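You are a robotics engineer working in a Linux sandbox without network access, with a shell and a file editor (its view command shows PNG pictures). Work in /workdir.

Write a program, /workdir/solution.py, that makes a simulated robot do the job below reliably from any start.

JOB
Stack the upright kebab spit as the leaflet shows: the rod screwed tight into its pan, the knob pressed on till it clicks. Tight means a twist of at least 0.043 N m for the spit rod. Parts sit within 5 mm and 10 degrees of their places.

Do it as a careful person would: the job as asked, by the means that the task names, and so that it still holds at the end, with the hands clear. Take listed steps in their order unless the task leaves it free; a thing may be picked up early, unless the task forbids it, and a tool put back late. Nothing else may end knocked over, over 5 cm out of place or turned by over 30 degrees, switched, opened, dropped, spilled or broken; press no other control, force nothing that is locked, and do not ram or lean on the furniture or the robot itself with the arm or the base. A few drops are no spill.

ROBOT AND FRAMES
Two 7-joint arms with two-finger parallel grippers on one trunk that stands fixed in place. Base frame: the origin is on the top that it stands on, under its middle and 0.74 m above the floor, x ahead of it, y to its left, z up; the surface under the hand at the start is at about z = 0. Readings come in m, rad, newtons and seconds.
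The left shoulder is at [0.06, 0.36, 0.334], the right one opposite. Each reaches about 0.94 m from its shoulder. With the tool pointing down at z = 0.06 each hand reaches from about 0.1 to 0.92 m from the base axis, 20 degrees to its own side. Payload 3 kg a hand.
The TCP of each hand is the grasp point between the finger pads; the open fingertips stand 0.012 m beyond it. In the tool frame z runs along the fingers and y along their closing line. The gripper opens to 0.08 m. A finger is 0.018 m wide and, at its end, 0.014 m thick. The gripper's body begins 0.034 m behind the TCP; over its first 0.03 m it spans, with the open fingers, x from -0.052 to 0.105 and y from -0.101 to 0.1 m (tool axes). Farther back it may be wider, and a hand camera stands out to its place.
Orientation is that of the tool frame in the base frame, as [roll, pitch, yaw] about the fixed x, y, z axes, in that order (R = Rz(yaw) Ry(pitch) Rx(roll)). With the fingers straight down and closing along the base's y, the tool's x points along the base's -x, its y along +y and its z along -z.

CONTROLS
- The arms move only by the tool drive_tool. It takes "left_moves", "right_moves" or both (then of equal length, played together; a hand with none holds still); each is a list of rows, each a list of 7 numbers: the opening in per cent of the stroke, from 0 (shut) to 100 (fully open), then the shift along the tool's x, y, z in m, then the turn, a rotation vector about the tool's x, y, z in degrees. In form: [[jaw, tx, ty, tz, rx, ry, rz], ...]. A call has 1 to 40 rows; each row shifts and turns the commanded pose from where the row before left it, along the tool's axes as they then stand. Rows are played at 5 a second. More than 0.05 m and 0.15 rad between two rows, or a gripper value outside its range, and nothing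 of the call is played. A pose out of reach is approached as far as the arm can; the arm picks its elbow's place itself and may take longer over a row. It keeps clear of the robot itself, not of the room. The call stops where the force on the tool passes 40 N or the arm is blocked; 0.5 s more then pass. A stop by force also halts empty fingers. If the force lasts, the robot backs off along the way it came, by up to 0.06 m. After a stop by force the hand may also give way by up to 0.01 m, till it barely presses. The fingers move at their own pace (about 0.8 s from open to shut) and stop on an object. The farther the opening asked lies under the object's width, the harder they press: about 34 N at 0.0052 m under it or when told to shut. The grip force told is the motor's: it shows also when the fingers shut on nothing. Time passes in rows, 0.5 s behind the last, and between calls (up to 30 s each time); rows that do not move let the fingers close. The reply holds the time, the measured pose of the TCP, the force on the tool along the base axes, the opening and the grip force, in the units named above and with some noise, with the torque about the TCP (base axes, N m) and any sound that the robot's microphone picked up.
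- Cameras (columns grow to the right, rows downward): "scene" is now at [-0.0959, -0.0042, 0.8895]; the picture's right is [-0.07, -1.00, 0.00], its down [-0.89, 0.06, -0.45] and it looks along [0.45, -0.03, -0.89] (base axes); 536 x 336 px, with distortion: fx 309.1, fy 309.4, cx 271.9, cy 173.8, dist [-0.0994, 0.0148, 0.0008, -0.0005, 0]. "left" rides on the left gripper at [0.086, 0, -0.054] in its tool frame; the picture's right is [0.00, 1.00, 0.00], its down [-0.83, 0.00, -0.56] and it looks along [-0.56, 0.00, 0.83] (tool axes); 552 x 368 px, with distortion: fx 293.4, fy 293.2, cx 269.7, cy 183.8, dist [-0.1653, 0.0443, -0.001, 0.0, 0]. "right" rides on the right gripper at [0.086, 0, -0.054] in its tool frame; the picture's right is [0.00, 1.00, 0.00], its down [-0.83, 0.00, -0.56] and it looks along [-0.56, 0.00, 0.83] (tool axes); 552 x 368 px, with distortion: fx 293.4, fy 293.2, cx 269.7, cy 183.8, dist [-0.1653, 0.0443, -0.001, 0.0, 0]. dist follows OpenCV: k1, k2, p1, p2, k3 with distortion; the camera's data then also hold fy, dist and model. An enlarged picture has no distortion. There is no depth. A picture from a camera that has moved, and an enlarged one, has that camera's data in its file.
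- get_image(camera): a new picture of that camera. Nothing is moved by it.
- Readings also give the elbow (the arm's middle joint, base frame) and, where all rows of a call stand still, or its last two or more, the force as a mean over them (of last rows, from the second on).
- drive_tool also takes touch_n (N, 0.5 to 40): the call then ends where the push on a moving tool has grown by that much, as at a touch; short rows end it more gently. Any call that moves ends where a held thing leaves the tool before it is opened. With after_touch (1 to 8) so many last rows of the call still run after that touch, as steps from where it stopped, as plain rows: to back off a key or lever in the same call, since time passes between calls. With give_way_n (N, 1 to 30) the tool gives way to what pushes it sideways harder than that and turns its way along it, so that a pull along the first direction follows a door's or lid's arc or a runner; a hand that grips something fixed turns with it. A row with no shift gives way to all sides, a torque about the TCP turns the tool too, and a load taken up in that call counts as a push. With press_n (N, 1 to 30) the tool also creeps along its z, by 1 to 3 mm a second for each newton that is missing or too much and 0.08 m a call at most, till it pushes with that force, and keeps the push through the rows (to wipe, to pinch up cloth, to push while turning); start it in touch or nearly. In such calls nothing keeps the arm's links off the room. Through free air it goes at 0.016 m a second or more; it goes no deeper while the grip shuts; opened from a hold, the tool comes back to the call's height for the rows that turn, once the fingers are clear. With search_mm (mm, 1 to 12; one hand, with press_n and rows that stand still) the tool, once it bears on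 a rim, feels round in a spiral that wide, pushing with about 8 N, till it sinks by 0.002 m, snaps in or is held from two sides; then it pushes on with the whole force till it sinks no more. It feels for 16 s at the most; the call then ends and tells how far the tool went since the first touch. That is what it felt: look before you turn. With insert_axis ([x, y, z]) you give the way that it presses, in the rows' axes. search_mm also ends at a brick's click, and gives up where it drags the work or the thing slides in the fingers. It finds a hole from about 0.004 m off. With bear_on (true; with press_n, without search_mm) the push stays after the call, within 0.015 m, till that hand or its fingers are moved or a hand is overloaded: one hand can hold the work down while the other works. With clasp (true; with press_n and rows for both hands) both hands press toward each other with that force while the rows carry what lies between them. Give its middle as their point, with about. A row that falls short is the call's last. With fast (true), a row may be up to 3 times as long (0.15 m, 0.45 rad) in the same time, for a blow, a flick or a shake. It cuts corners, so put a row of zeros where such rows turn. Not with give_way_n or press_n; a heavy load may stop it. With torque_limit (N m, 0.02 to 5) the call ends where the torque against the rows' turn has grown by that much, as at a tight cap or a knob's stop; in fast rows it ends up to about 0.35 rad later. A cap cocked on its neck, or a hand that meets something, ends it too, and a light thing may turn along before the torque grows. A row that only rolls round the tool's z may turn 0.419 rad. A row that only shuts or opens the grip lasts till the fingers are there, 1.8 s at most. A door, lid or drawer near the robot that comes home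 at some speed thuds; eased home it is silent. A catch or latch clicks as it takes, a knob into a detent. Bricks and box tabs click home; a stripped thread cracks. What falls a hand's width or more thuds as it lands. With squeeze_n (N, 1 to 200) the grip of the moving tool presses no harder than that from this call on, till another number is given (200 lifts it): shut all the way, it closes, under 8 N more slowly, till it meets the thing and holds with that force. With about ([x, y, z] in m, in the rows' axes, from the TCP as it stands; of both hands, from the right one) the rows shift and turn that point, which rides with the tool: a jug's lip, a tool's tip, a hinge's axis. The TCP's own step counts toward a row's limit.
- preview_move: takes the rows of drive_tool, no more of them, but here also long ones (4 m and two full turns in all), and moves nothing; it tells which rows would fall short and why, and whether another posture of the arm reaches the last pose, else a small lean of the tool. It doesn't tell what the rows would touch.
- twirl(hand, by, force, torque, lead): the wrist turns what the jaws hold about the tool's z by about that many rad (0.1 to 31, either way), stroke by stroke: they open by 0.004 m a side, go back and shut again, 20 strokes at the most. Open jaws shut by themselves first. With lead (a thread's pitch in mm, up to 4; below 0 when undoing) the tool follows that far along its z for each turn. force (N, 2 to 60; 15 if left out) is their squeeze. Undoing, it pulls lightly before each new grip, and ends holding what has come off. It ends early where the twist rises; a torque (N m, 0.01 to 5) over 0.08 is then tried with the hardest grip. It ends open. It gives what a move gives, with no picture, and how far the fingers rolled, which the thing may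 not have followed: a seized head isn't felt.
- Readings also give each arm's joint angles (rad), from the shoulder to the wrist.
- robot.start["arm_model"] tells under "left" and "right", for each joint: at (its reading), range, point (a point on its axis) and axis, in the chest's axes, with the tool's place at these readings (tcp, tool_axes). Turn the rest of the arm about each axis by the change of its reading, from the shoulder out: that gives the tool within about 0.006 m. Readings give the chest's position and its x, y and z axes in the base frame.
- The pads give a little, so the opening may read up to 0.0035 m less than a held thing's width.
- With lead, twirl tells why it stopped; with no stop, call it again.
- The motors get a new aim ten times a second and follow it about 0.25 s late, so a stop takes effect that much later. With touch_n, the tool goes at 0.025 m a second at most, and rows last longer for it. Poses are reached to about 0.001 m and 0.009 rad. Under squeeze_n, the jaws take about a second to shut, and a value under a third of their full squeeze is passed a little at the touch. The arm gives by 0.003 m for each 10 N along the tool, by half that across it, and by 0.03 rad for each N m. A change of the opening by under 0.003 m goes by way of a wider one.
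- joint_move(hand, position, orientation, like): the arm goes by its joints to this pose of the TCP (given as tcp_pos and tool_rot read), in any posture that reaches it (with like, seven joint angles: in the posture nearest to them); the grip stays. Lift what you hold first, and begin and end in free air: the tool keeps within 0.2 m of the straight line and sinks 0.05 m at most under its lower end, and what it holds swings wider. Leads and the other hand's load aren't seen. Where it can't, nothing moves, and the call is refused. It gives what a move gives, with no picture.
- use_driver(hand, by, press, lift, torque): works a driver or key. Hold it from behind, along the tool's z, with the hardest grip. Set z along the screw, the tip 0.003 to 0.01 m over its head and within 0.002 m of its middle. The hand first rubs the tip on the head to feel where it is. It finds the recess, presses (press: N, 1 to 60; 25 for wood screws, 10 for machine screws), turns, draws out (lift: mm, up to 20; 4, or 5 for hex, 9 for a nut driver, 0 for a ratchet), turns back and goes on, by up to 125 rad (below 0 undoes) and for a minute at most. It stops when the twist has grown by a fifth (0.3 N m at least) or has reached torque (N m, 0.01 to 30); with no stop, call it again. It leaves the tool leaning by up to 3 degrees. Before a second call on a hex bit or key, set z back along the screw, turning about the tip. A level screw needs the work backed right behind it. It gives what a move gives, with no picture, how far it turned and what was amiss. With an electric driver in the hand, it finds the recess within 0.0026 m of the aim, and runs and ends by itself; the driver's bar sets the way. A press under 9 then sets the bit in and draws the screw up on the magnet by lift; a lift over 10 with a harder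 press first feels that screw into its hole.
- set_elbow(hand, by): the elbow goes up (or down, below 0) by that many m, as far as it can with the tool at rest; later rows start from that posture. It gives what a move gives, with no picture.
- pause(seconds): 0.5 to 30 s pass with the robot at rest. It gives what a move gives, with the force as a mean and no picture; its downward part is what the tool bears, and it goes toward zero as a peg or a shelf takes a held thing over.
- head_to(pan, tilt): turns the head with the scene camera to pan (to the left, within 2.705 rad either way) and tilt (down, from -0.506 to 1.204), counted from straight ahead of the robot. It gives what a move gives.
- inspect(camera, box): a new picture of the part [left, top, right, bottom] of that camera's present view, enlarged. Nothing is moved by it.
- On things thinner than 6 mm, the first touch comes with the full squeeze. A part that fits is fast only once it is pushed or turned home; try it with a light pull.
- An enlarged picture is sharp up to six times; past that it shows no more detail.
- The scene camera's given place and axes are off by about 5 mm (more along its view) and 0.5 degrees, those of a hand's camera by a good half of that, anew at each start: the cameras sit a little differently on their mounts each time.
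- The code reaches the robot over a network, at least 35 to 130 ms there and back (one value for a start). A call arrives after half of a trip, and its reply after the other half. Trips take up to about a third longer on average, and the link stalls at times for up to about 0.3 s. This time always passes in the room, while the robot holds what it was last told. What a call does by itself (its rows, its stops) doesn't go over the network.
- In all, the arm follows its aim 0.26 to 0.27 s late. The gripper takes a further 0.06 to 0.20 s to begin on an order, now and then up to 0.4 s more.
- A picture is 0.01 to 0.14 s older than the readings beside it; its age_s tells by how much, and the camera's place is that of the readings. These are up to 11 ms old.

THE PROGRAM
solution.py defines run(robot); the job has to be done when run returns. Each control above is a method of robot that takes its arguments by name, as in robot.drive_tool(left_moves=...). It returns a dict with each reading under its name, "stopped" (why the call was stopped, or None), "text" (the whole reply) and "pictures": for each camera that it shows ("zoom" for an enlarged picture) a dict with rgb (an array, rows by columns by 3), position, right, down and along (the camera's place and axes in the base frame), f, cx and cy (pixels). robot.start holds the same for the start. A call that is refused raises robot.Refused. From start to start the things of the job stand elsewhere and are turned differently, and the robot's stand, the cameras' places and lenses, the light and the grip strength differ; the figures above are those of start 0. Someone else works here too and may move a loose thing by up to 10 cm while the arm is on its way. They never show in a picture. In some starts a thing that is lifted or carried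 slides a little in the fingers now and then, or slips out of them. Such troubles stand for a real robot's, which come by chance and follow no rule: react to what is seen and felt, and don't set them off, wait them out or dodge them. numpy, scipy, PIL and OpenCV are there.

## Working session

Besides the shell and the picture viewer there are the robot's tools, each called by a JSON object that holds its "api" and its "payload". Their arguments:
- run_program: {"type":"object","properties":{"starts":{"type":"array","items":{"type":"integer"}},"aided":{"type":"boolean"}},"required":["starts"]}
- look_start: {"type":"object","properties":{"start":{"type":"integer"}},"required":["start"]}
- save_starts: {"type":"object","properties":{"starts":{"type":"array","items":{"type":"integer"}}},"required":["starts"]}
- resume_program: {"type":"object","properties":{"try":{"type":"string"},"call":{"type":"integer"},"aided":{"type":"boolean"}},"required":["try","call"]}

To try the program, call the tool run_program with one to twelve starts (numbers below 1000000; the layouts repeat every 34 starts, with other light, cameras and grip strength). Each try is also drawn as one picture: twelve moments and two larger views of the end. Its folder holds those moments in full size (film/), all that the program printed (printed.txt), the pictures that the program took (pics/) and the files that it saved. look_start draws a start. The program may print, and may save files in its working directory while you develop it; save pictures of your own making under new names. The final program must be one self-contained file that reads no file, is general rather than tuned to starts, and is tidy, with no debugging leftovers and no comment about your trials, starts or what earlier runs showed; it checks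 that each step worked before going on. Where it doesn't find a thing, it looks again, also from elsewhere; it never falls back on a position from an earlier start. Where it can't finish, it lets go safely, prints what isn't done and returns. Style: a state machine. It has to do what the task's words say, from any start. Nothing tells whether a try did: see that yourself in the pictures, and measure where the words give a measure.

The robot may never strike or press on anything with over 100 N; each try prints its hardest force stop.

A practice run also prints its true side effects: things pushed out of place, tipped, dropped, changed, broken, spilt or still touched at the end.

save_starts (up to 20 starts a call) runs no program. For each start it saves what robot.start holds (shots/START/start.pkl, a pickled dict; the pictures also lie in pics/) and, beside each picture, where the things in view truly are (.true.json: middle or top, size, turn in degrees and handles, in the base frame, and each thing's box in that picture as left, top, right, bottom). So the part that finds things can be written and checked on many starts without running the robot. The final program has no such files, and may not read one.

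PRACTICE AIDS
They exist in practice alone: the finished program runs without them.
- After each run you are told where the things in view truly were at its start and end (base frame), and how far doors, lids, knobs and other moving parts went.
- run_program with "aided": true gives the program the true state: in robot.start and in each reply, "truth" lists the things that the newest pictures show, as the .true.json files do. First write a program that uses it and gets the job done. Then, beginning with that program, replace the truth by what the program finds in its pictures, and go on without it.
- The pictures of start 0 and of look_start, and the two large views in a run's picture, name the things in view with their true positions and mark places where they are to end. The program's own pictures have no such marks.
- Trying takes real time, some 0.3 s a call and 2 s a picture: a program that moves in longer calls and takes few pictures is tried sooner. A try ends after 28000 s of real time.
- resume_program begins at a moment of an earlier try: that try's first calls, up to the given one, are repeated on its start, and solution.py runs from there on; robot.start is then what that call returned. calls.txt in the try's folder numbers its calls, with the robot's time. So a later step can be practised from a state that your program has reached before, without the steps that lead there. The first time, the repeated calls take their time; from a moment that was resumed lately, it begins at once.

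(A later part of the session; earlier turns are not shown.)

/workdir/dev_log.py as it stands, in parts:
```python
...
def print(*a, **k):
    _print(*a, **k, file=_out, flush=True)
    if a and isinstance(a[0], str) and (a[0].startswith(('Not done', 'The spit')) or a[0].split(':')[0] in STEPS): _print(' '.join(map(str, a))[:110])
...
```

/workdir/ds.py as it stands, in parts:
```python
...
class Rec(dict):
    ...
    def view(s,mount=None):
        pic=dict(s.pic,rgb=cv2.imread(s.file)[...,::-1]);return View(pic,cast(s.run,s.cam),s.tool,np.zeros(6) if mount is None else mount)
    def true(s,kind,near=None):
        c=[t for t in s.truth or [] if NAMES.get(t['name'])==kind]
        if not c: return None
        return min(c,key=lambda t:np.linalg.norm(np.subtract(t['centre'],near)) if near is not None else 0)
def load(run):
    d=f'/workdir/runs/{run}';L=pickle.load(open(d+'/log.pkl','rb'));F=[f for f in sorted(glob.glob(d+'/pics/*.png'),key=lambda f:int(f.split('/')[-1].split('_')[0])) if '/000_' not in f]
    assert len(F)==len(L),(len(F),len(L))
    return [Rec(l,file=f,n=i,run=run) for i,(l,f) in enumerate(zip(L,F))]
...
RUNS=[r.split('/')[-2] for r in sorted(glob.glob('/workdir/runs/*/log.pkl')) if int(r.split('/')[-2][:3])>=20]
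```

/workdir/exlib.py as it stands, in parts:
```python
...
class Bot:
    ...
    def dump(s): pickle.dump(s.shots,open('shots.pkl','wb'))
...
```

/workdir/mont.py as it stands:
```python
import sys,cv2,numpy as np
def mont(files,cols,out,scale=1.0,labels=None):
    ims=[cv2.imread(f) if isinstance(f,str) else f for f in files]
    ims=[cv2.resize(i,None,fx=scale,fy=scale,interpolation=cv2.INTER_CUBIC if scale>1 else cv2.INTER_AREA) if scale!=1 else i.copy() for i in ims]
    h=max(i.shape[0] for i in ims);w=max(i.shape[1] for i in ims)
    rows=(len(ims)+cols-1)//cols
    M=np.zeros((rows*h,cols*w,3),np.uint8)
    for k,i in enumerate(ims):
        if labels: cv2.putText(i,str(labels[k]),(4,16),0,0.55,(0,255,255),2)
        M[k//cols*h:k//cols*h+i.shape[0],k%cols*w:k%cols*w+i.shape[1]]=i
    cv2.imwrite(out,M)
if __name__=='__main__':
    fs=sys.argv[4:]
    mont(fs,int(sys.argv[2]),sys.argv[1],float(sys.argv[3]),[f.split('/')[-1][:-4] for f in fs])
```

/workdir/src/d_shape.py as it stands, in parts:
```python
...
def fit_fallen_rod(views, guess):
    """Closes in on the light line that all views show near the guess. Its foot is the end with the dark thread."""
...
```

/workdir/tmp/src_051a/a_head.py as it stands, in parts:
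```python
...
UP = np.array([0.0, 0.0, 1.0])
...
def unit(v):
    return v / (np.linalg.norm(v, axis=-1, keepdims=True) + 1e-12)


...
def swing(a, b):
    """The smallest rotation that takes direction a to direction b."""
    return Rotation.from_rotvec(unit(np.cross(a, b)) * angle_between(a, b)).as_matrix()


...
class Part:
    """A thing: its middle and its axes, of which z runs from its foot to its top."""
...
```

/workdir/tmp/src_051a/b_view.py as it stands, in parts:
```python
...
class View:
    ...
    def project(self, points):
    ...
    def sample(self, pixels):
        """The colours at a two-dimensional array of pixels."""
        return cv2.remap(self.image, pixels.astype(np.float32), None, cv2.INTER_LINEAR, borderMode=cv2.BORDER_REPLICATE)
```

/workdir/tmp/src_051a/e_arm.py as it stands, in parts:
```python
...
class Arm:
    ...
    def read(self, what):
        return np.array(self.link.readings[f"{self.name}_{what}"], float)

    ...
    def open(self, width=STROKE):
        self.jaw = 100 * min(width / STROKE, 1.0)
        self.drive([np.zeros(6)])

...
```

{"api": "run_program", "payload": {"starts": [61,151,152,153,154,155,156,157], "aided": true}}

```text
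start 61: the program ran to its end; ended at 492 s after 247 calls; force stops 0; side effects: none; picture: runs/059_start61/film.png
truly, at the start (base frame, m): spit drip pan middle [0.173, 0.169, 0.01], turned 136.0 degrees; onion slice middle [0.466, -0.176, 0.012], turned 29.0 degrees; tomato slice middle [0.157, -0.005, 0.006], turned 69.0 degrees; kefta patty middle [0.548, 0.458, 0.009], turned -91.0 degrees; zucchini slice middle [0.177, -0.148, 0.007], turned 174.0 degrees; kefta patty middle [0.396, 0.38, 0.017], turned -29.0 degrees; lemon slice middle [0.406, -0.008, 0.014], turned 56.0 degrees; spit rod middle [0.365, 0.511, 0.075], turned -92.0 degrees; spit knob middle [0.431, 0.063, 0.015], turned -16.0 degrees; leaflet middle [0.623, 0.147, 0.133], turned -91.0 degrees; rod holder middle [0.365, 0.511, 0.02], turned -92.0 degrees; meat board middle [0.37, 0.38, 0.004], turned -90.0 degrees; vegetable board middle [0.355, -0.105, 0.004], turned -90.0 degrees
truly, at the end (base frame, m): spit drip pan middle [0.254, 0.176, 0.01], turned 137.0 degrees; onion slice middle [0.466, -0.176, 0.012], turned 29.0 degrees; tomato slice middle [0.157, -0.005, 0.006], turned 69.0 degrees; kefta patty middle [0.548, 0.458, 0.009], turned -91.0 degrees; zucchini slice middle [0.177, -0.148, 0.007], turned 174.0 degrees; kefta patty middle [0.396, 0.38, 0.017], turned -29.0 degrees; lemon slice middle [0.406, -0.008, 0.014], turned 56.0 degrees; spit rod middle [0.254, 0.176, 0.078], turned -7.0 degrees; spit knob middle [0.431, 0.063, 0.015], turned -16.0 degrees; meat board middle [0.37, 0.38, 0.004], turned -90.0 degrees; vegetable board middle [0.355, -0.105, 0.004], turned -90.0 degrees; leaflet middle [0.623, 0.147, 0.133], turned -91.0 degrees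; rod holder middle [0.364, 0.509, 0.02], turned -92.0 degrees
rod: the pictures of the pan do not agree
rod: it slipped from the fingers
rod: it is not on the spit
rod: it is not where it seemed to be
rod: stopped in row 7 (left hand): the held thing left the tool; the commanded pose is now the measured one
rod: it is not on the spit

start 151: the program ran to its end; ended at 639 s after 395 calls; force stops 0; side effects: none; picture: runs/059_start151/film.png
truly, at the start (base frame, m): spit drip pan middle [0.28, 0.039, 0.01], turned -8.0 degrees; onion slice middle [0.376, -0.292, 0.013], turned 99.0 degrees; kefta patty middle [0.123, 0.18, 0.009], turned 90.0 degrees; tomato slice middle [0.467, -0.159, 0.006], turned 33.0 degrees; kefta patty middle [0.37, 0.282, 0.017], turned -36.0 degrees; zucchini slice middle [0.147, -0.21, 0.007], turned 118.0 degrees; kefta patty middle [0.5, 0.351, 0.014], turned -74.0 degrees; lemon slice middle [0.127, -0.088, 0.006], turned 73.0 degrees; spit rod middle [0.298, 0.417, 0.075], turned -111.0 degrees; spit knob middle [0.44, -0.009, 0.015], turned 158.0 degrees; leaflet middle [0.619, 0.06, 0.133], turned -90.0 degrees; rod holder middle [0.298, 0.417, 0.02], turned -111.0 degrees; meat board middle [0.37, 0.28, 0.004], turned -90.0 degrees
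truly, at the end (base frame, m): spit drip pan middle [0.28, 0.039, 0.01], turned -8.0 degrees; onion slice middle [0.376, -0.292, 0.013], turned 99.0 degrees; kefta patty middle [0.123, 0.18, 0.009], turned 90.0 degrees; tomato slice middle [0.467, -0.159, 0.006], turned 33.0 degrees; kefta patty middle [0.37, 0.282, 0.017], turned -36.0 degrees; zucchini slice middle [0.147, -0.21, 0.007], turned 118.0 degrees; kefta patty middle [0.5, 0.351, 0.014], turned -74.0 degrees; lemon slice middle [0.127, -0.088, 0.006], turned 73.0 degrees; spit rod middle [0.238, 0.392, 0.007], turned -166.0 degrees; spit knob middle [0.44, -0.009, 0.015], turned 158.0 degrees; second left window handle middle [0.779, -0.364, 0.637], turned to 0.0 degrees (shut 0.0, open 90.0)
truly, parts that move: second left window sash turns from 0 (shut) to 80 (open) degrees: 0 at the start, 0 to 0 on the way, 0 at the end; second left window handle turns from 0 (shut) to 90 (open) degrees: 0 at the start, 0 to 0 on the way, 0 at the end
rod: it slipped from the fingers
rod: it is not on the spit
rod: neither hand can take it
rod: the fingers did not close on it
rod: it is not where it seemed to be
rod: neither hand can take it
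rod: it is not where it seemed to be
rod: neither hand can take it
rod: the fingers did not close on it
rod: it is not where it seemed to be
rod: it is not where it seemed to be
rod: it is not where it seemed to be
rod: neither hand can take it
rod: it is not where it seemed to be
rod: neither hand can take it
Not done: rod, onion, patty, tomato, patty, zucchini, patty, lemon, knob

start 152: the program ran to its end; ended at 1099 s after 573 calls; force stops 0; side effects: none; picture: runs/059_start152/film.png
truly, at the start (base frame, m): spit drip pan middle [0.299, 0.016, 0.01], turned -78.0 degrees; onion slice middle [0.368, -0.355, 0.007], turned 117.0 degrees; kefta patty middle [0.295, 0.396, 0.009], turned -159.0 degrees; tomato slice middle [0.457, 0.076, 0.006], turned -48.0 degrees; kefta patty middle [0.577, 0.346, 0.009], turned -146.0 degrees; zucchini slice middle [0.456, -0.015, 0.007], turned -46.0 degrees; kefta patty middle [0.406, 0.456, 0.009], turned 112.0 degrees; lemon slice middle [0.396, -0.184, 0.014], turned 86.0 degrees; spit rod middle [0.391, 0.347, 0.075], turned -100.0 degrees; spit knob middle [0.455, -0.316, 0.015], turned 56.0 degrees; leaflet middle [0.619, 0.01, 0.133], turned -90.0 degrees; rod holder middle [0.391, 0.347, 0.02], turned -100.0 degrees; meat board middle [0.37, 0.23, 0.004], turned -90.0 degrees
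truly, at the end (base frame, m): spit drip pan middle [0.299, 0.016, 0.01], turned -78.0 degrees; onion slice middle [0.368, -0.355, 0.007], turned 117.0 degrees; kefta patty middle [0.295, 0.396, 0.009], turned -159.0 degrees; tomato slice middle [0.457, 0.076, 0.006], turned -48.0 degrees; kefta patty middle [0.577, 0.346, 0.009], turned -146.0 degrees; zucchini slice middle [0.456, -0.015, 0.007], turned -46.0 degrees; kefta patty middle [0.406, 0.456, 0.009], turned 112.0 degrees; lemon slice middle [0.396, -0.184, 0.014], turned 86.0 degrees; spit rod middle [0.367, 0.261, 0.077], turned -95.0 degrees; spit knob middle [0.455, -0.316, 0.015], turned 56.0 degrees; second left window handle middle [0.779, -0.414, 0.637], turned to 0.0 degrees (shut 0.0, open 90.0); window sash middle [0.217, 0.703, 0.775], turned to 0.0 degrees (shut 0.0, open 80.0)
truly, parts that move: window sash turns from 0 (shut) to 80 (open) degrees: 0 at the start, 0 to 0 on the way, 0 at the end; second left window sash turns from 0 (shut) to 80 (open) degrees: 0 at the start, 0 to 0 on the way, 0 at the end; second left window handle turns from 0 (shut) to 90 (open) degrees: 0 at the start, 0 to 0 on the way, 0 at the end
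rod: it slipped from the fingers
rod: it is not on the spit
rod: the fingers did not close on it
rod: the fingers did not close on it
rod: the fingers did not close on it
rod: it is not where it seemed to be
rod: the fingers did not close on it
rod: the fingers did not close on it
rod: the fingers did not close on it
rod: the fingers did not close on it
rod: it is not where it seemed to be
rod: the fingers did not close on it
rod: the fingers did not close on it
rod: the fingers did not close on it
rod: the fingers did not close on it
Not done: rod, onion, patty, tomato, patty, zucchini, patty, lemon, knob

start 153: the program ran to its end; ended at 624 s after 367 calls; force stops 0; side effects: none; picture: runs/059_start153/film.png
truly, at the start (base frame, m): spit drip pan middle [0.364, 0.011, 0.01], turned -2.0 degrees; onion slice middle [0.275, -0.149, 0.007], turned 41.0 degrees; kefta patty middle [0.217, 0.205, 0.014], turned 45.0 degrees; tomato slice middle [0.344, -0.351, 0.014], turned 52.0 degrees; kefta patty middle [0.55, 0.266, 0.009], turned 133.0 degrees; zucchini slice middle [0.431, -0.249, 0.015], turned 42.0 degrees; kefta patty middle [0.408, 0.177, 0.017], turned 136.0 degrees; lemon slice middle [0.18, -0.29, 0.006], turned -120.0 degrees; spit rod middle [0.349, 0.31, 0.075], turned -82.0 degrees; spit knob middle [0.136, -0.13, 0.015], turned -117.0 degrees; leaflet middle [0.619, -0.04, 0.133], turned -90.0 degrees; rod holder middle [0.349, 0.31, 0.02], turned -82.0 degrees; meat board middle [0.37, 0.18, 0.004], turned -90.0 degrees
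truly, at the end (base frame, m): spit drip pan middle [0.364, 0.011, 0.01], turned -2.0 degrees; onion slice middle [0.275, -0.149, 0.007], turned 41.0 degrees; kefta patty middle [0.217, 0.205, 0.014], turned 45.0 degrees; tomato slice middle [0.344, -0.351, 0.014], turned 52.0 degrees; kefta patty middle [0.55, 0.266, 0.009], turned 133.0 degrees; zucchini slice middle [0.431, -0.249, 0.015], turned 42.0 degrees; kefta patty middle [0.412, 0.18, 0.017], turned 137.0 degrees; lemon slice middle [0.18, -0.29, 0.006], turned -120.0 degrees; spit rod middle [0.471, 0.137, 0.012], turned 129.0 degrees; spit knob middle [0.136, -0.13, 0.015], turned -117.0 degrees; window sash middle [0.217, 0.653, 0.775], turned to 0.0 degrees (shut 0.0, open 80.0); second left window handle middle [0.779, -0.465, 0.637], turned to 0.0 degrees (shut 0.0, open 90.0); second left window sash middle [0.853, -0.211, 0.775], turned to 0.0 degrees (shut 0.0, open 80.0)
truly, parts that move: window sash turns from 0 (shut) to 80 (open) degrees: 0 at the start, 0 to 0 on the way, 0 at the end; second left window sash turns from 0 (shut) to 80 (open) degrees: 0 at the start, 0 to 0 on the way, 0 at the end; second left window handle turns from 0 (shut) to 90 (open) degrees: 0 at the start, 0 to 0 on the way, 0 at the end
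rod: it slipped from the fingers
rod: it is not on the spit
rod: neither hand can take it
rod: the fingers did not close on it
rod: the fingers did not close on it
rod: neither hand can take it
rod: it is not where it seemed to be
rod: neither hand can take it
rod: it is not where it seemed to be
rod: it is not where it seemed to be
rod: it is not where it seemed to be
rod: the fingers did not close on it
rod: neither hand can take it
rod: it is not where it seemed to be
rod: the fingers did not close on it
Not done: rod, onion, patty, tomato, patty, zucchini, patty, lemon, knob

start 154: the program ran to its end; ended at 454 s after 168 calls; force stops 0; side effects: none; picture: runs/059_start154/film.png
truly, at the start (base frame, m): spit drip pan middle [0.3, 0.002, 0.01], turned -92.0 degrees; onion slice middle [0.323, -0.172, 0.014], turned -34.0 degrees; kefta patty middle [0.379, 0.181, 0.017], turned 128.0 degrees; tomato slice middle [0.093, -0.112, 0.006], turned -35.0 degrees; kefta patty middle [0.483, 0.332, 0.009], turned -109.0 degrees; zucchini slice middle [0.247, -0.324, 0.015], turned -89.0 degrees; kefta patty middle [0.134, 0.211, 0.009], turned 164.0 degrees; lemon slice middle [0.524, -0.303, 0.006], turned -106.0 degrees; spit rod middle [0.361, 0.317, 0.075], turned -83.0 degrees; spit knob middle [0.17, -0.044, 0.015], turned 58.0 degrees; leaflet middle [0.619, -0.04, 0.133], turned -90.0 degrees; rod holder middle [0.361, 0.317, 0.02], turned -83.0 degrees; meat board middle [0.364, 0.177, 0.004], turned -91.0 degrees; vegetable board middle [0.34, -0.27, 0.004], turned -90.0 degrees
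truly, at the end (base frame, m): spit drip pan middle [0.299, 0.0, 0.01], turned -92.0 degrees; onion slice middle [0.323, -0.172, 0.014], turned -34.0 degrees; kefta patty middle [0.379, 0.181, 0.017], turned 128.0 degrees; tomato slice middle [0.093, -0.112, 0.006], turned -35.0 degrees; kefta patty middle [0.483, 0.332, 0.009], turned -109.0 degrees; zucchini slice middle [0.247, -0.324, 0.015], turned -89.0 degrees; kefta patty middle [0.134, 0.211, 0.009], turned 164.0 degrees; lemon slice middle [0.524, -0.303, 0.006], turned -106.0 degrees; spit rod middle [0.299, 0.0, 0.078], turned 177.0 degrees; spit knob middle [0.17, -0.044, 0.015], turned 58.0 degrees; meat board middle [0.364, 0.177, 0.004], turned -91.0 degrees; leaflet middle [0.619, -0.04, 0.133], turned -90.0 degrees; vegetable board middle [0.34, -0.27, 0.004], turned -90.0 degrees; rod holder middle [0.361, 0.317, 0.02], turned -83.0 degrees; window sash middle [0.217, 0.653, 0.775], turned to 0.0 degrees (shut 0.0, open 80.0)
truly, parts that move: window sash turns from 0 (shut) to 80 (open) degrees: 0 at the start, 0 to 0 on the way, 0 at the end; second left window sash turns from 0 (shut) to 80 (open) degrees: 0 at the start, 0 to 0 on the way, 0 at the end
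rod: it slipped from the fingers
rod: it is not on the spit
rod: forced relay
rod: it lies otherwise than it seemed to
rod: it lies otherwise than it seemed to

start 155: the program ran to its end; ended at 454 s after 176 calls; force stops 0; side effects: none; picture: runs/059_start155/film.png
truly, at the start (base frame, m): spit drip pan middle [0.357, -0.024, 0.01], turned -91.0 degrees; onion slice middle [0.312, -0.301, 0.015], turned -67.0 degrees; kefta patty middle [0.557, 0.286, 0.009], turned 21.0 degrees; tomato slice middle [0.26, -0.196, 0.014], turned 33.0 degrees; kefta patty middle [0.231, 0.128, 0.017], turned -174.0 degrees; zucchini slice middle [0.541, -0.358, 0.007], turned -166.0 degrees; kefta patty middle [0.177, 0.22, 0.014], turned -160.0 degrees; lemon slice middle [0.449, -0.189, 0.011], turned -156.0 degrees; spit rod middle [0.3, 0.31, 0.075], turned -74.0 degrees; spit knob middle [0.496, -0.295, 0.015], turned -85.0 degrees; leaflet middle [0.625, -0.062, 0.133], turned -89.0 degrees; rod holder middle [0.3, 0.31, 0.02], turned -74.0 degrees; meat board middle [0.328, 0.171, 0.004], turned -82.0 degrees
truly, at the end (base frame, m): spit drip pan middle [0.356, -0.024, 0.01], turned -91.0 degrees; onion slice middle [0.312, -0.301, 0.015], turned -67.0 degrees; kefta patty middle [0.557, 0.286, 0.009], turned 21.0 degrees; tomato slice middle [0.26, -0.196, 0.014], turned 33.0 degrees; kefta patty middle [0.231, 0.128, 0.017], turned -174.0 degrees; kefta patty middle [0.177, 0.22, 0.014], turned -160.0 degrees; lemon slice middle [0.449, -0.189, 0.011], turned -156.0 degrees; spit rod middle [0.356, -0.024, 0.078], turned -73.0 degrees; meat board middle [0.328, 0.171, 0.004], turned -82.0 degrees; leaflet middle [0.625,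 -0.062, 0.133], turned -89.0 degrees; vegetable board middle [0.322, -0.251, 0.004], turned -101.0 degrees; rod holder middle [0.3, 0.31, 0.02], turned -74.0 degrees; window sash middle [0.217, 0.653, 0.775], turned to 0.0 degrees (shut 0.0, open 80.0)
truly, parts that move: window sash turns from 0 (shut) to 80 (open) degrees: 0 at the start, 0 to 0 on the way, 0 at the end; second left window sash turns from 0 (shut) to 80 (open) degrees: 0 at the start, 0 to 0 on the way, 0 at the end
rod: it slipped from the fingers
rod: it is not on the spit
rod: forced relay

start 156: the program ran to its end; ended at 463 s after 173 calls; force stops 0; side effects: none; picture: runs/059_start156/film.png
truly, at the start (base frame, m): spit drip pan middle [0.216, -0.041, 0.01], turned -88.0 degrees; onion slice middle [0.287, -0.399, 0.011], turned -6.0 degrees; kefta patty middle [0.434, 0.03, 0.009], turned -90.0 degrees; tomato slice middle [0.213, -0.186, 0.013], turned -8.0 degrees; kefta patty middle [0.359, 0.189, 0.017], turned -44.0 degrees; zucchini slice middle [0.483, -0.327, 0.007], turned 109.0 degrees; kefta patty middle [0.178, 0.205, 0.014], turned -83.0 degrees; lemon slice middle [0.306, -0.296, 0.014], turned 41.0 degrees; spit rod middle [0.316, 0.313, 0.075], turned -110.0 degrees; spit knob middle [0.405, -0.133, 0.015], turned 16.0 degrees; leaflet middle [0.597, -0.036, 0.133], turned -86.0 degrees; rod holder middle [0.316, 0.313, 0.02], turned -110.0 degrees; meat board middle [0.327, 0.189, 0.004], turned -94.0 degrees; vegetable board middle [0.304, -0.281, 0.004], turned -92.0 degrees
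truly, at the end (base frame, m): spit drip pan middle [0.217, -0.041, 0.01], turned -88.0 degrees; kefta patty middle [0.434, 0.03, 0.009], turned -90.0 degrees; tomato slice middle [0.213, -0.186, 0.013], turned -8.0 degrees; kefta patty middle [0.359, 0.189, 0.017], turned -44.0 degrees; zucchini slice middle [0.483, -0.327, 0.007], turned 109.0 degrees; kefta patty middle [0.178, 0.205, 0.014], turned -83.0 degrees; spit rod middle [0.217, -0.041, 0.078], turned 17.0 degrees; meat board middle [0.327, 0.189, 0.004], turned -94.0 degrees; vegetable board middle [0.304, -0.281, 0.004], turned -92.0 degrees; window sash middle [0.217, 0.653, 0.775], turned to 0.0 degrees (shut 0.0, open 80.0); leaflet middle [0.597, -0.036, 0.133], turned -86.0 degrees; rod holder middle [0.316, 0.313, 0.02], turned -110.0 degrees
truly, parts that move: window sash turns from 0 (shut) to 80 (open) degrees: 0 at the start, 0 to 0 on the way, 0 at the end; second left window sash turns from 0 (shut) to 80 (open) degrees: 0 at the start, 0 to 0 on the way, 0 at the end
rod: it slipped from the fingers
rod: it is not on the spit
rod: forced relay

start 157: the program ran to its end; ended at 905 s after 442 calls; force stops 0; side effects: none; picture: runs/059_start157/film.png
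truly, at the start (base frame, m): spit drip pan middle [0.2, -0.013, 0.01], turned -51.0 degrees; onion slice middle [0.197, -0.388, 0.011], turned 136.0 degrees; kefta patty middle [0.489, 0.312, 0.009], turned -27.0 degrees; tomato slice middle [0.232, -0.303, 0.014], turned -101.0 degrees; kefta patty middle [0.111, 0.204, 0.009], turned -165.0 degrees; zucchini slice middle [0.409, -0.094, 0.007], turned 19.0 degrees; kefta patty middle [0.418, 0.044, 0.009], turned -92.0 degrees; lemon slice middle [0.214, -0.188, 0.014], turned 44.0 degrees; spit rod middle [0.268, 0.286, 0.075], turned -89.0 degrees; spit knob middle [0.428, -0.283, 0.015], turned -12.0 degrees; leaflet middle [0.574, -0.036, 0.133], turned -91.0 degrees; rod holder middle [0.268, 0.286, 0.02], turned -89.0 degrees; meat board middle [0.32, 0.18, 0.004], turned -90.0 degrees
truly, at the end (base frame, m): spit drip pan middle [0.199, -0.011, 0.01], turned -51.0 degrees; onion slice middle [0.197, -0.388, 0.011], turned 136.0 degrees; kefta patty middle [0.489, 0.312, 0.009], turned -27.0 degrees; tomato slice middle [0.232, -0.303, 0.014], turned -101.0 degrees; kefta patty middle [0.111, 0.204, 0.009], turned -165.0 degrees; zucchini slice middle [0.409, -0.094, 0.007], turned 19.0 degrees; kefta patty middle [0.418, 0.044, 0.009], turned -92.0 degrees; lemon slice middle [0.214, -0.188, 0.014], turned 44.0 degrees; spit rod middle [0.199, -0.011, 0.078], turned 132.0 degrees; spit knob middle [0.428, -0.283, 0.015], turned -12.0 degrees; meat board middle [0.32, 0.18, 0.004], turned -90.0 degrees; vegetable board middle [0.236, -0.272, 0.004], turned -95.0 degrees; rod holder middle [0.268, 0.286, 0.02], turned -89.0 degrees; leaflet middle [0.574, -0.036, 0.133], turned -91.0 degrees; second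 left window handle middle [0.729, -0.464, 0.637], turned to 0.0 degrees (shut 0.0, open 90.0); second left window sash middle [0.803, -0.211, 0.775], turned to 0.0 degrees (shut 0.0, open 80.0)
truly, parts that move: second left window sash turns from 0 (shut) to 80 (open) degrees: 0 at the start, 0 to 0 on the way, 0 at the end; window sash turns from 0 (shut) to 80 (open) degrees: 0 at the start, 0 to 0 on the way, 0 at the end; second left window handle turns from 0 (shut) to 90 (open) degrees: 0 at the start, 0 to 0 on the way, 0 at the end
rod: it slipped from the fingers
rod: it is not on the spit
rod: the fingers did not close on it
rod: the fingers did not close on it
rod: the fingers did not close on it
rod: it lies otherwise than it seemed to
rod: stopped in row 4 (right hand): the held thing left the tool; the commanded pose is now the measured one
rod: it is not on the spit
rod: the fingers did not close on it
rod: the fingers did not close on it
rod: the fingers did not close on it
rod: the fingers did not close on it
rod: forced relay
rod: there is no posture to look from
```

```bash
cd /workdir; for n in 151 152 153 157; do echo "== $n"; grep -v "THINGS\|recover\|survey\|fit_pan\|search\|calibrate" runs/059_start$n/log.txt | cut -c1-170 | sed -n '5,34p'; done
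```

```text
== 151
rod: it slipped from the fingers
      fit_on_spit None
104s verify rod left pics=27 cpu=0.4
rod: it is not on the spit
      fit_loose rod [0.2388 0.3908 0.003 ] tilt 90.0 s=[1. 1.] err [ 0.8 -1.2 -4. ] tilt 94
rod: neither hand can take it
      fit_loose rod [0.298  0.4171 0.075 ] tilt 0.0 s=[0.97 0.86] err [60.  25.1 68. ] tilt 94
  HOVER rod right lean=18 cost=4.1 z=0.1118
      fit_loose rod [0.2981 0.4171 0.075 ] tilt 0.0 s=[0.97 0.85 0.91] err [60.1 25.1 68. ] tilt 94
rod: the fingers did not close on it
rod: it is not where it seemed to be
      fit_loose rod [0.2383 0.3915 0.0071] tilt 92.8 s=[0.96 0.6 ] err [ 0.3 -0.5  0.1] tilt 94
rod: neither hand can take it
rod: it is not where it seemed to be
      fit_loose rod [0.2378 0.3934 0.0072] tilt 94.7 s=[0.96 0.97] err [-0.2  1.4  0.2] tilt 94
rod: neither hand can take it
      fit_loose rod [0.2982 0.4173 0.075 ] tilt 0.0 s=[0.96 0.88] err [60.2 25.3 68. ] tilt 94
  HOVER rod right lean=18 cost=4.2 z=0.1118
      fit_loose rod [0.2982 0.4172 0.075 ] tilt 0.0 s=[0.96 0.88 0.89] err [60.2 25.2 68. ] tilt 94
rod: the fingers did not close on it
rod: it is not where it seemed to be
rod: it is not where it seemed to be
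rod: it is not where it seemed to be
      fit_loose rod [0.2375 0.392  0.0103] tilt 95.3 s=[0.96 0.66] err [-0.5  0.   3.3] tilt 94
rod: neither hand can take it
rod: it is not where it seemed to be
      fit_loose rod [0.2379 0.391  0.005 ] tilt 91.7 s=[0.94 0.99] err [-0.1 -1.  -2. ] tilt 94
rod: neither hand can take it
Not done: rod, onion, patty, tomato, patty, zucchini, patty, lemon, knob
== 152
rod: it slipped from the fingers
      fit_on_spit None
115s verify rod right pics=23 cpu=0.4
rod: it is not on the spit
      fit_loose rod [0.392  0.3469 0.075 ] tilt 0.0 s=[0.78 0.93] err [25.  85.9 -2. ] tilt 0
  HOVER rod right lean=0 cost=1.9 z=0.1120
      fit_loose rod [0.3919 0.3469 0.075 ] tilt 0.0 s=[0.75 0.94 0.87] err [24.9 85.9 -2. ] tilt 0
rod: the fingers did not close on it
      fit_loose rod [0.3921 0.3468 0.075 ] tilt 0.0 s=[0.83 0.79] err [25.1 85.8 -2. ] tilt 0
  HOVER rod right lean=0 cost=2.4 z=0.1120
      fit_loose rod [0.3921 0.3466 0.075 ] tilt 0.0 s=[0.82 0.78 0.89] err [25.1 85.6 -2. ] tilt 0
rod: the fingers did not close on it
      fit_loose rod [0.3922 0.3467 0.075 ] tilt 0.0 s=[0.88 0.87] err [25.2 85.7 -2. ] tilt 0
  HOVER rod right lean=0 cost=2.5 z=0.1120
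      fit_loose rod [0.3922 0.3467 0.075 ] tilt 0.0 s=[0.88 0.87 0.8 ] err [25.2 85.7 -2. ] tilt 0
rod: the fingers did not close on it
rod: it is not where it seemed to be
      fit_loose rod [0.3919 0.3464 0.075 ] tilt 0.0 s=[0.66 0.88] err [24.9 85.4 -2. ] tilt 0
  HOVER rod right lean=0 cost=1.8 z=0.1120
      fit_loose rod [0.3918 0.3464 0.075 ] tilt 0.0 s=[0.65 0.88 0.93] err [24.8 85.4 -2. ] tilt 0
rod: the fingers did not close on it
      fit_loose rod [0.3923 0.347  0.075 ] tilt 0.0 s=[0.94 0.83] err [25.3 86.  -2. ] tilt 0
  HOVER rod right lean=0 cost=2.1 z=0.1120
      fit_loose rod [0.3922 0.3468 0.075 ] tilt 0.0 s=[0.9  0.83 0.87] err [25.2 85.8 -2. ] tilt 0
rod: the fingers did not close on it
      fit_loose rod [0.3919 0.3469 0.075 ] tilt 0.0 s=[0.86 0.79] err [24.9 85.9 -2. ] tilt 0
  HOVER rod right lean=0 cost=1.9 z=0.1120
      fit_loose rod [0.3921 0.3468 0.075 ] tilt 0.0 s=[0.85 0.76 0.87] err [25.1 85.8 -2. ] tilt 0
rod: the fingers did not close on it
      fit_loose rod [0.3922 0.3467 0.075 ] tilt 0.0 s=[0.77 0.81] err [25.2 85.7 -2. ] tilt 0
== 153
rod: it slipped from the fingers
      fit_on_spit None
109s verify rod right pics=23 cpu=0.3
rod: it is not on the spit
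      fit_loose rod [0.4725 0.1423 0.003 ] tilt 90.0 s=[0.97 1.  ] err [ 1.5  5.3 -9. ] tilt 90
rod: neither hand can take it
      fit_loose rod [0.3485 0.3086 0.075 ] tilt 0.0 s=[0.85 0.89] err [-122.5  171.6   63. ] tilt 90
  HOVER rod right lean=0 cost=1.7 z=0.1120
      fit_loose rod [0.3485 0.3086 0.075 ] tilt 0.0 s=[0.86 0.88 0.88] err [-122.5  171.6   63. ] tilt 90
rod: the fingers did not close on it
      fit_loose rod [0.3484 0.3085 0.075 ] tilt 0.0 s=[0.84 0.85] err [-122.6  171.5   63. ] tilt 90
  HOVER rod right lean=0 cost=1.8 z=0.1120
      fit_loose rod [0.3486 0.3085 0.075 ] tilt 0.0 s=[0.78 0.88 0.76] err [-122.4  171.5   63. ] tilt 90
rod: the fingers did not close on it
      fit_loose rod [0.4717 0.137  0.0109] tilt 91.2 s=[0.96 1.  ] err [ 0.7  0.  -1.1] tilt 90
rod: neither hand can take it
rod: it is not where it seemed to be
      fit_loose rod [0.4723 0.1401 0.003 ] tilt 90.0 s=[1.   0.97] err [ 1.3  3.1 -9. ] tilt 90
rod: neither hand can take it
      fit_loose rod [ 0.5299 -0.4933  0.075 ] tilt 0.0 s=[0.19 0.49] err [  58.9 -630.3   63. ] tilt 90
rod: it is not where it seemed to be
      fit_loose rod [ 0.531  -0.5026  0.075 ] tilt 0.0 s=[0.25 0.15] err [  60.  -639.6   63. ] tilt 90
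rod: it is not where it seemed to be
rod: it is not where it seemed to be
      fit_loose rod [0.3487 0.3085 0.075 ] tilt 0.0 s=[0.92 0.92] err [-122.3  171.5   63. ] tilt 90
  HOVER rod right lean=0 cost=1.6 z=0.1120
      fit_loose rod [0.3486 0.3085 0.075 ] tilt 0.0 s=[0.91 0.93 0.77] err [-122.4  171.5   63. ] tilt 90
rod: the fingers did not close on it
      fit_loose rod [0.4719 0.1343 0.0074] tilt 89.1 s=[0.99 0.97] err [ 0.9 -2.7 -4.6] tilt 90
rod: neither hand can take it
== 157
rod: it slipped from the fingers
      fit_on_spit None
120s verify rod right pics=23 cpu=0.3
rod: it is not on the spit
      fit_loose rod [ 0.1665 -0.0515  0.0161] tilt 80.7 s=[0.95 1.  ] err [ 0.5  0.5 -1.9] tilt 82
  HOVER rod right lean=0 cost=151.2 z=0.0213
      fit_loose rod [ 0.1667 -0.0513  0.016 ] tilt 80.5 s=[0.95 1.   1.  ] err [ 0.7  0.7 -2. ] tilt 82
    [grasp] drive_tool t=152.4 p=[ 0.1846 -0.046   0.0326] F=[-0.6  0.4 -0.7] w=0.0241  stopped in row 6 (right hand): TOUCH []
rod: the fingers did not close on it
      fit_loose rod [0.2665 0.2864 0.075 ] tilt 0.0 s=[0.86 0.88] err [100.5 338.4  57. ] tilt 82
  HOVER rod right lean=0 cost=2.4 z=0.1120
      fit_loose rod [0.2665 0.2864 0.075 ] tilt 0.0 s=[0.87 0.87 0.95] err [100.5 338.4  57. ] tilt 82
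rod: the fingers did not close on it
      fit_loose rod [0.2664 0.2866 0.075 ] tilt 0.0 s=[0.82 0.87] err [100.4 338.6  57. ] tilt 82
  HOVER rod right lean=0 cost=2.2 z=0.1120
      fit_loose rod [0.2665 0.2864 0.075 ] tilt 0.0 s=[0.81 0.86 0.89] err [100.5 338.4  57. ] tilt 82
rod: the fingers did not close on it
      fit_loose rod [ 0.167  -0.0503  0.0133] tilt 79.3 s=[1. 1.] err [ 1.   1.7 -4.7] tilt 82
  HOVER rod right lean=2 cost=146.5 z=0.0225
      fit_loose rod [ 0.1665 -0.051   0.0146] tilt 100.8 s=[1. 1. 1.] err [ 0.5  1.  -3.4] tilt 82
rod: it lies otherwise than it seemed to
  HOVER rod right lean=-20 cost=143.7 z=0.0030
      fit_loose rod [ 0.1665 -0.0512  0.0157] tilt 99.7 s=[1. 1. 1. 1.] err [ 0.5  0.8 -2.3] tilt 82
    [grasp] drive_tool t=318.5 p=[ 0.1505 -0.055   0.0684] F=[ 0.4 -0.7  0.1] w=0.0 foot=0.0641 [-97.7 -56.1] stopped in row 4 (right hand): the held thing left the tool 
rod: stopped in row 4 (right hand): the held thing left the tool; the commanded pose is now the measured one
      fit_on_spit None
338s verify rod right pics=70 cpu=0.4
rod: it is not on the spit
      fit_loose rod [ 0.1645 -0.0553  0.0172] tilt 81.0 s=[0.97 0.97] err [ 2.5 -0.3 -0.8] tilt 82
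  HOVER rod right lean=0 cost=148.1 z=0.0210
```

```bash
cd /workdir && cat > t77.py <<'EOF'
exec(open('ds.py').read())
fs=[];lab=[]
for n in (151,152,153,157):
    L=load(f'059_start{n}')
    ex=[r for r in L if r.state in('examine','grasp') and r.part is not None and r.part[1][2]<.5]
    for r in ex[:3]: fs.append(r.file); lab.append(f'{n} #{r.n} {r.state}')
    for r in ex[len(ex):3]: pass
mont(fs,3,'tmp/m.png',.8,lab)
EOF
python3 t77.py
```

```text
(no output)
```

View /workdir/tmp/m.png

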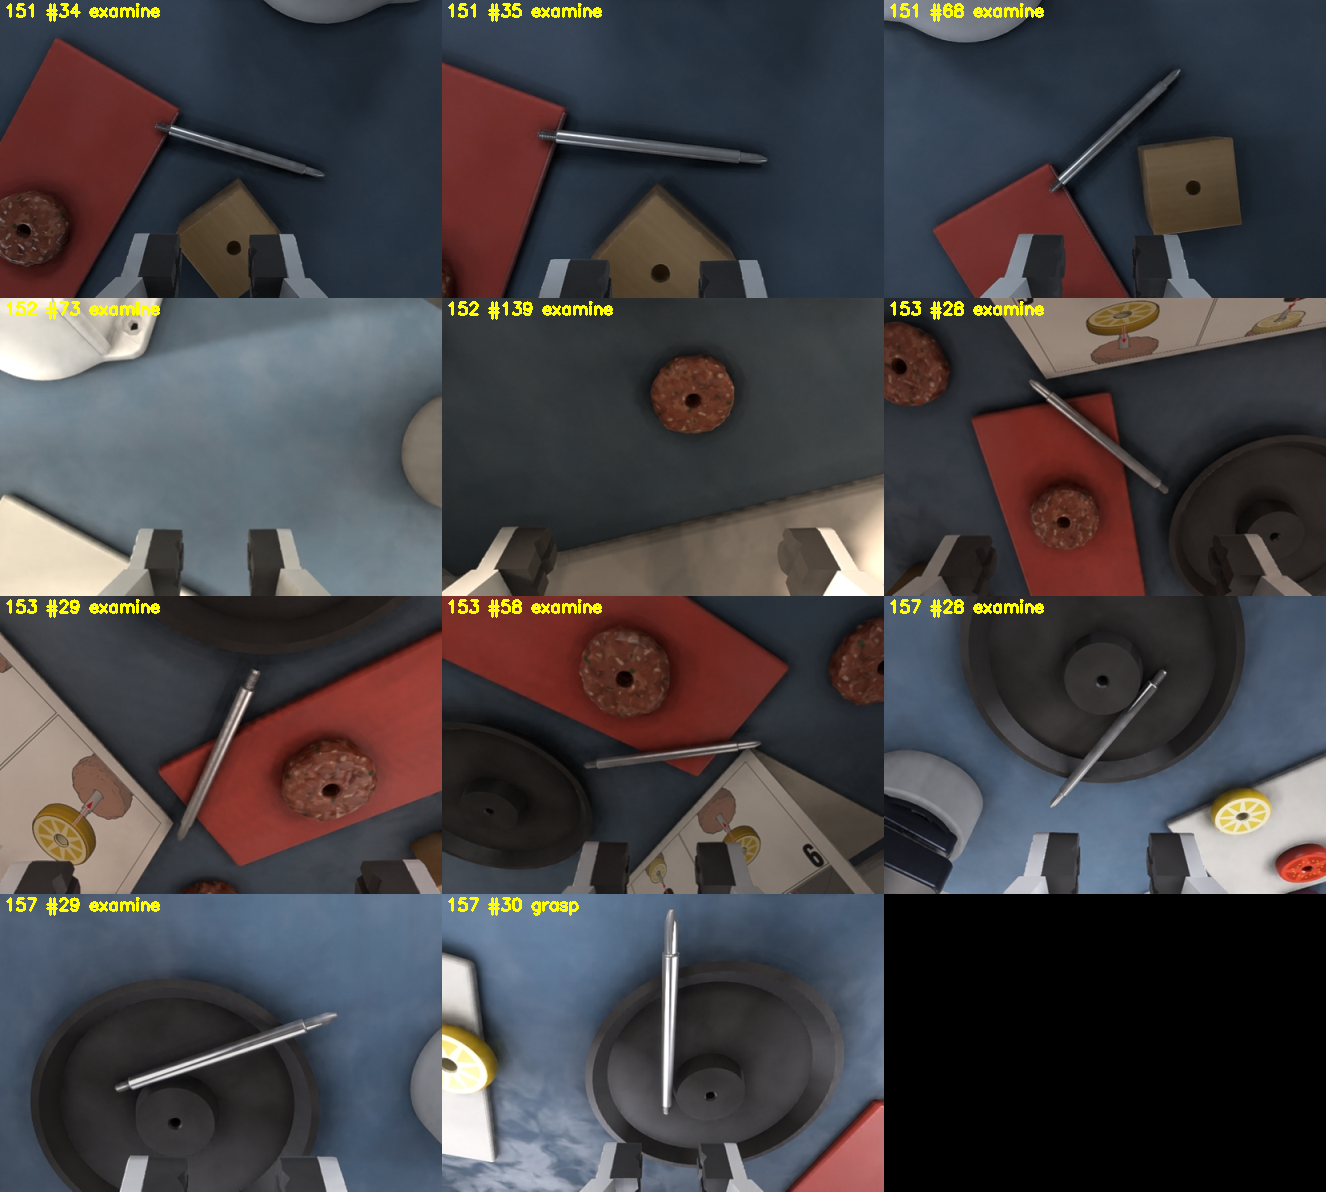

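```bash
cd /workdir && grep -h "THINGS" runs/059_start15[1-7]/log.txt runs/059_start61/log.txt runs/032*/log.txt | grep -o "rod [0-9.]* \[[^]]*\]" | awk '{k=$3" "$4" "$5" "$6; n[k]++; if($2>mx[k])mx[k]=$2; if(!(k in mn)||$2<mn[k])mn[k]=$2} END{for(k in n) print k,n[k],mn[k],mx[k]}' | sort -k5 | head -60 | column -c 200
cat > t78.py <<'EOF'
exec(open('ds.py').read())
# all sets of views of fallen rods
sets=[]
for run in RUNS:
    if run[:3] not in ('032','037','050','059'): continue
    try: L=load(run)
    except AssertionError: continue
    cur=[]
    for r in L+[Rec(state='end')]:
        ok=r.state in('examine','grasp') and r.kind=='rod' and r.part is not None and r.part[1][2]<.5
        if ok: cur.append(r)
        elif cur:
            t=cur[-1].true('rod')
            if len(cur)>1 and t and t['tilt']>60 and np.linalg.norm(np.subtract(t['centre'],cur[-1].part[0]))<.03: sets.append([dict(c) for c in cur])
            cur=[]
pickle.dump(sets,open('tmp/rodsets.pkl','wb')); print(len(sets)); print(Rec(sets[0][-1]).true('rod'))
EOF
python3 t78.py
```

```text
32
{'name': 'spit rod', 'centre': [0.324, 0.063, 0.004], 'size': [0.008, 0.008, 0.138], 'yaw': -47.0, 'tilt': 90, 'foot_top_z': [-0.001, 0.01]}bash: column: command not found
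```

```bash
cd /workdir; grep -h "THINGS" runs/059_start15[1-7]/log.txt runs/059_start61/log.txt | python3 -c "
import sys,re,collections
D=collections.defaultdict(list)
for l in sys.stdin:
    H=re.findall(r'hol \S+ (\[[^]]*\])',l)
    for s,p in re.findall(r'rod (\S+) (\[[^]]*\])',l):
        if p not in H: D[p].append(float(s))
for p,s in sorted(D.items(),key=lambda x:max(x[1])): print(p,len(s),min(s),max(s),end=' | ')
"; cat > t79.py <<'EOF'
exec(open('ds.py').read())
sets=[[Rec(c) for c in s] for s in pickle.load(open('tmp/rodsets.pkl','rb'))]
ims=[];lab=[];fits=[]
for i,s in enumerate(sets):
    V=[r.view(r.mount) for r in s]; g=Part('rod',s[-1].part[0],swing(UP,s[-1].part[1]))
    rod,sup=fit_fallen_rod(V,g); fits.append(rod); strips=[]
    for v in V[:3]:
        ac=unit(np.cross(rod.axis,rod.centre-v.position))
        P=rod.centre+np.arange(-.085,.085,.00045)[None,:,None]*rod.axis+np.arange(-.009,.009,.00045)[:,None,None]*ac
        strips.append(np.clip(v.sample(v.project(P))*1.3,0,255).astype(np.uint8)[...,::-1])
    ims.append(np.vstack([np.zeros((18,strips[0].shape[1],3),np.uint8)]+strips)); lab.append(f'{i} {s[0].run}')
pickle.dump([(f.centre,f.axis) for f in fits],open('tmp/rodfits.pkl','wb'))
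mont(ims,4,'tmp/m.png',1,lab)
EOF
python3 t79.py
```

```text
[0.32 0.09] 1 0.7 0.7 | [ 0.12 -0.04] 1 0.73 0.73 | [0.22 0.07] 1 0.74 0.74 | [0.25 0.37] 2 0.75 0.75 | [0.44 0.11] 1 0.75 0.75 | [0.25 0.38] 5 0.75 0.76 | [0.1  0.45] 1 0.77 0.77 | [0.42 0.47] 1 0.79 0.79 | [0.48 0.25] 1 0.81 0.81 | [-0.    0.04] 1 0.81 0.81 | [0.33 0.48] 1 0.82 0.82 | [0.45 0.12] 1 0.86 0.86 | [ 0.16 -0.06] 1 0.87 0.87 | [ 0.28 -0.25] 1 0.87 0.87 | [0.35 0.07] 1 0.9 0.9 | [ 0.26 -0.12] 1 0.91 0.91 | [ 0.1  -0.18] 1 0.93 0.93 | [0.16 0.54] 1 0.93 0.93 | [0.13 0.45] 1 0.93 0.93 | [0.12 0.44] 1 0.93 0.93 | [0.44 0.48] 1 0.95 0.95 | [ 0.37 -0.03] 1 0.98 0.98 | [0.5  0.61] 1 0.99 0.99 | [0.4  0.27] 2 0.99 0.99 | [0.28 0.15] 2 0.99 0.99 | [0.46 0.14] 5 1.0 1.0 | [0.33 0.05] 1 1.0 1.0 | [ 0.42 -0.08] 1 1.0 1.0 | [0.22 0.02] 1 1.0 1.0 | [0.13 0.11] 1 1.0 1.0 | [ 0.17 -0.06] 6 1.0 1.0 | [ 0.33 -0.02] 2 1.0 1.0 | 
```

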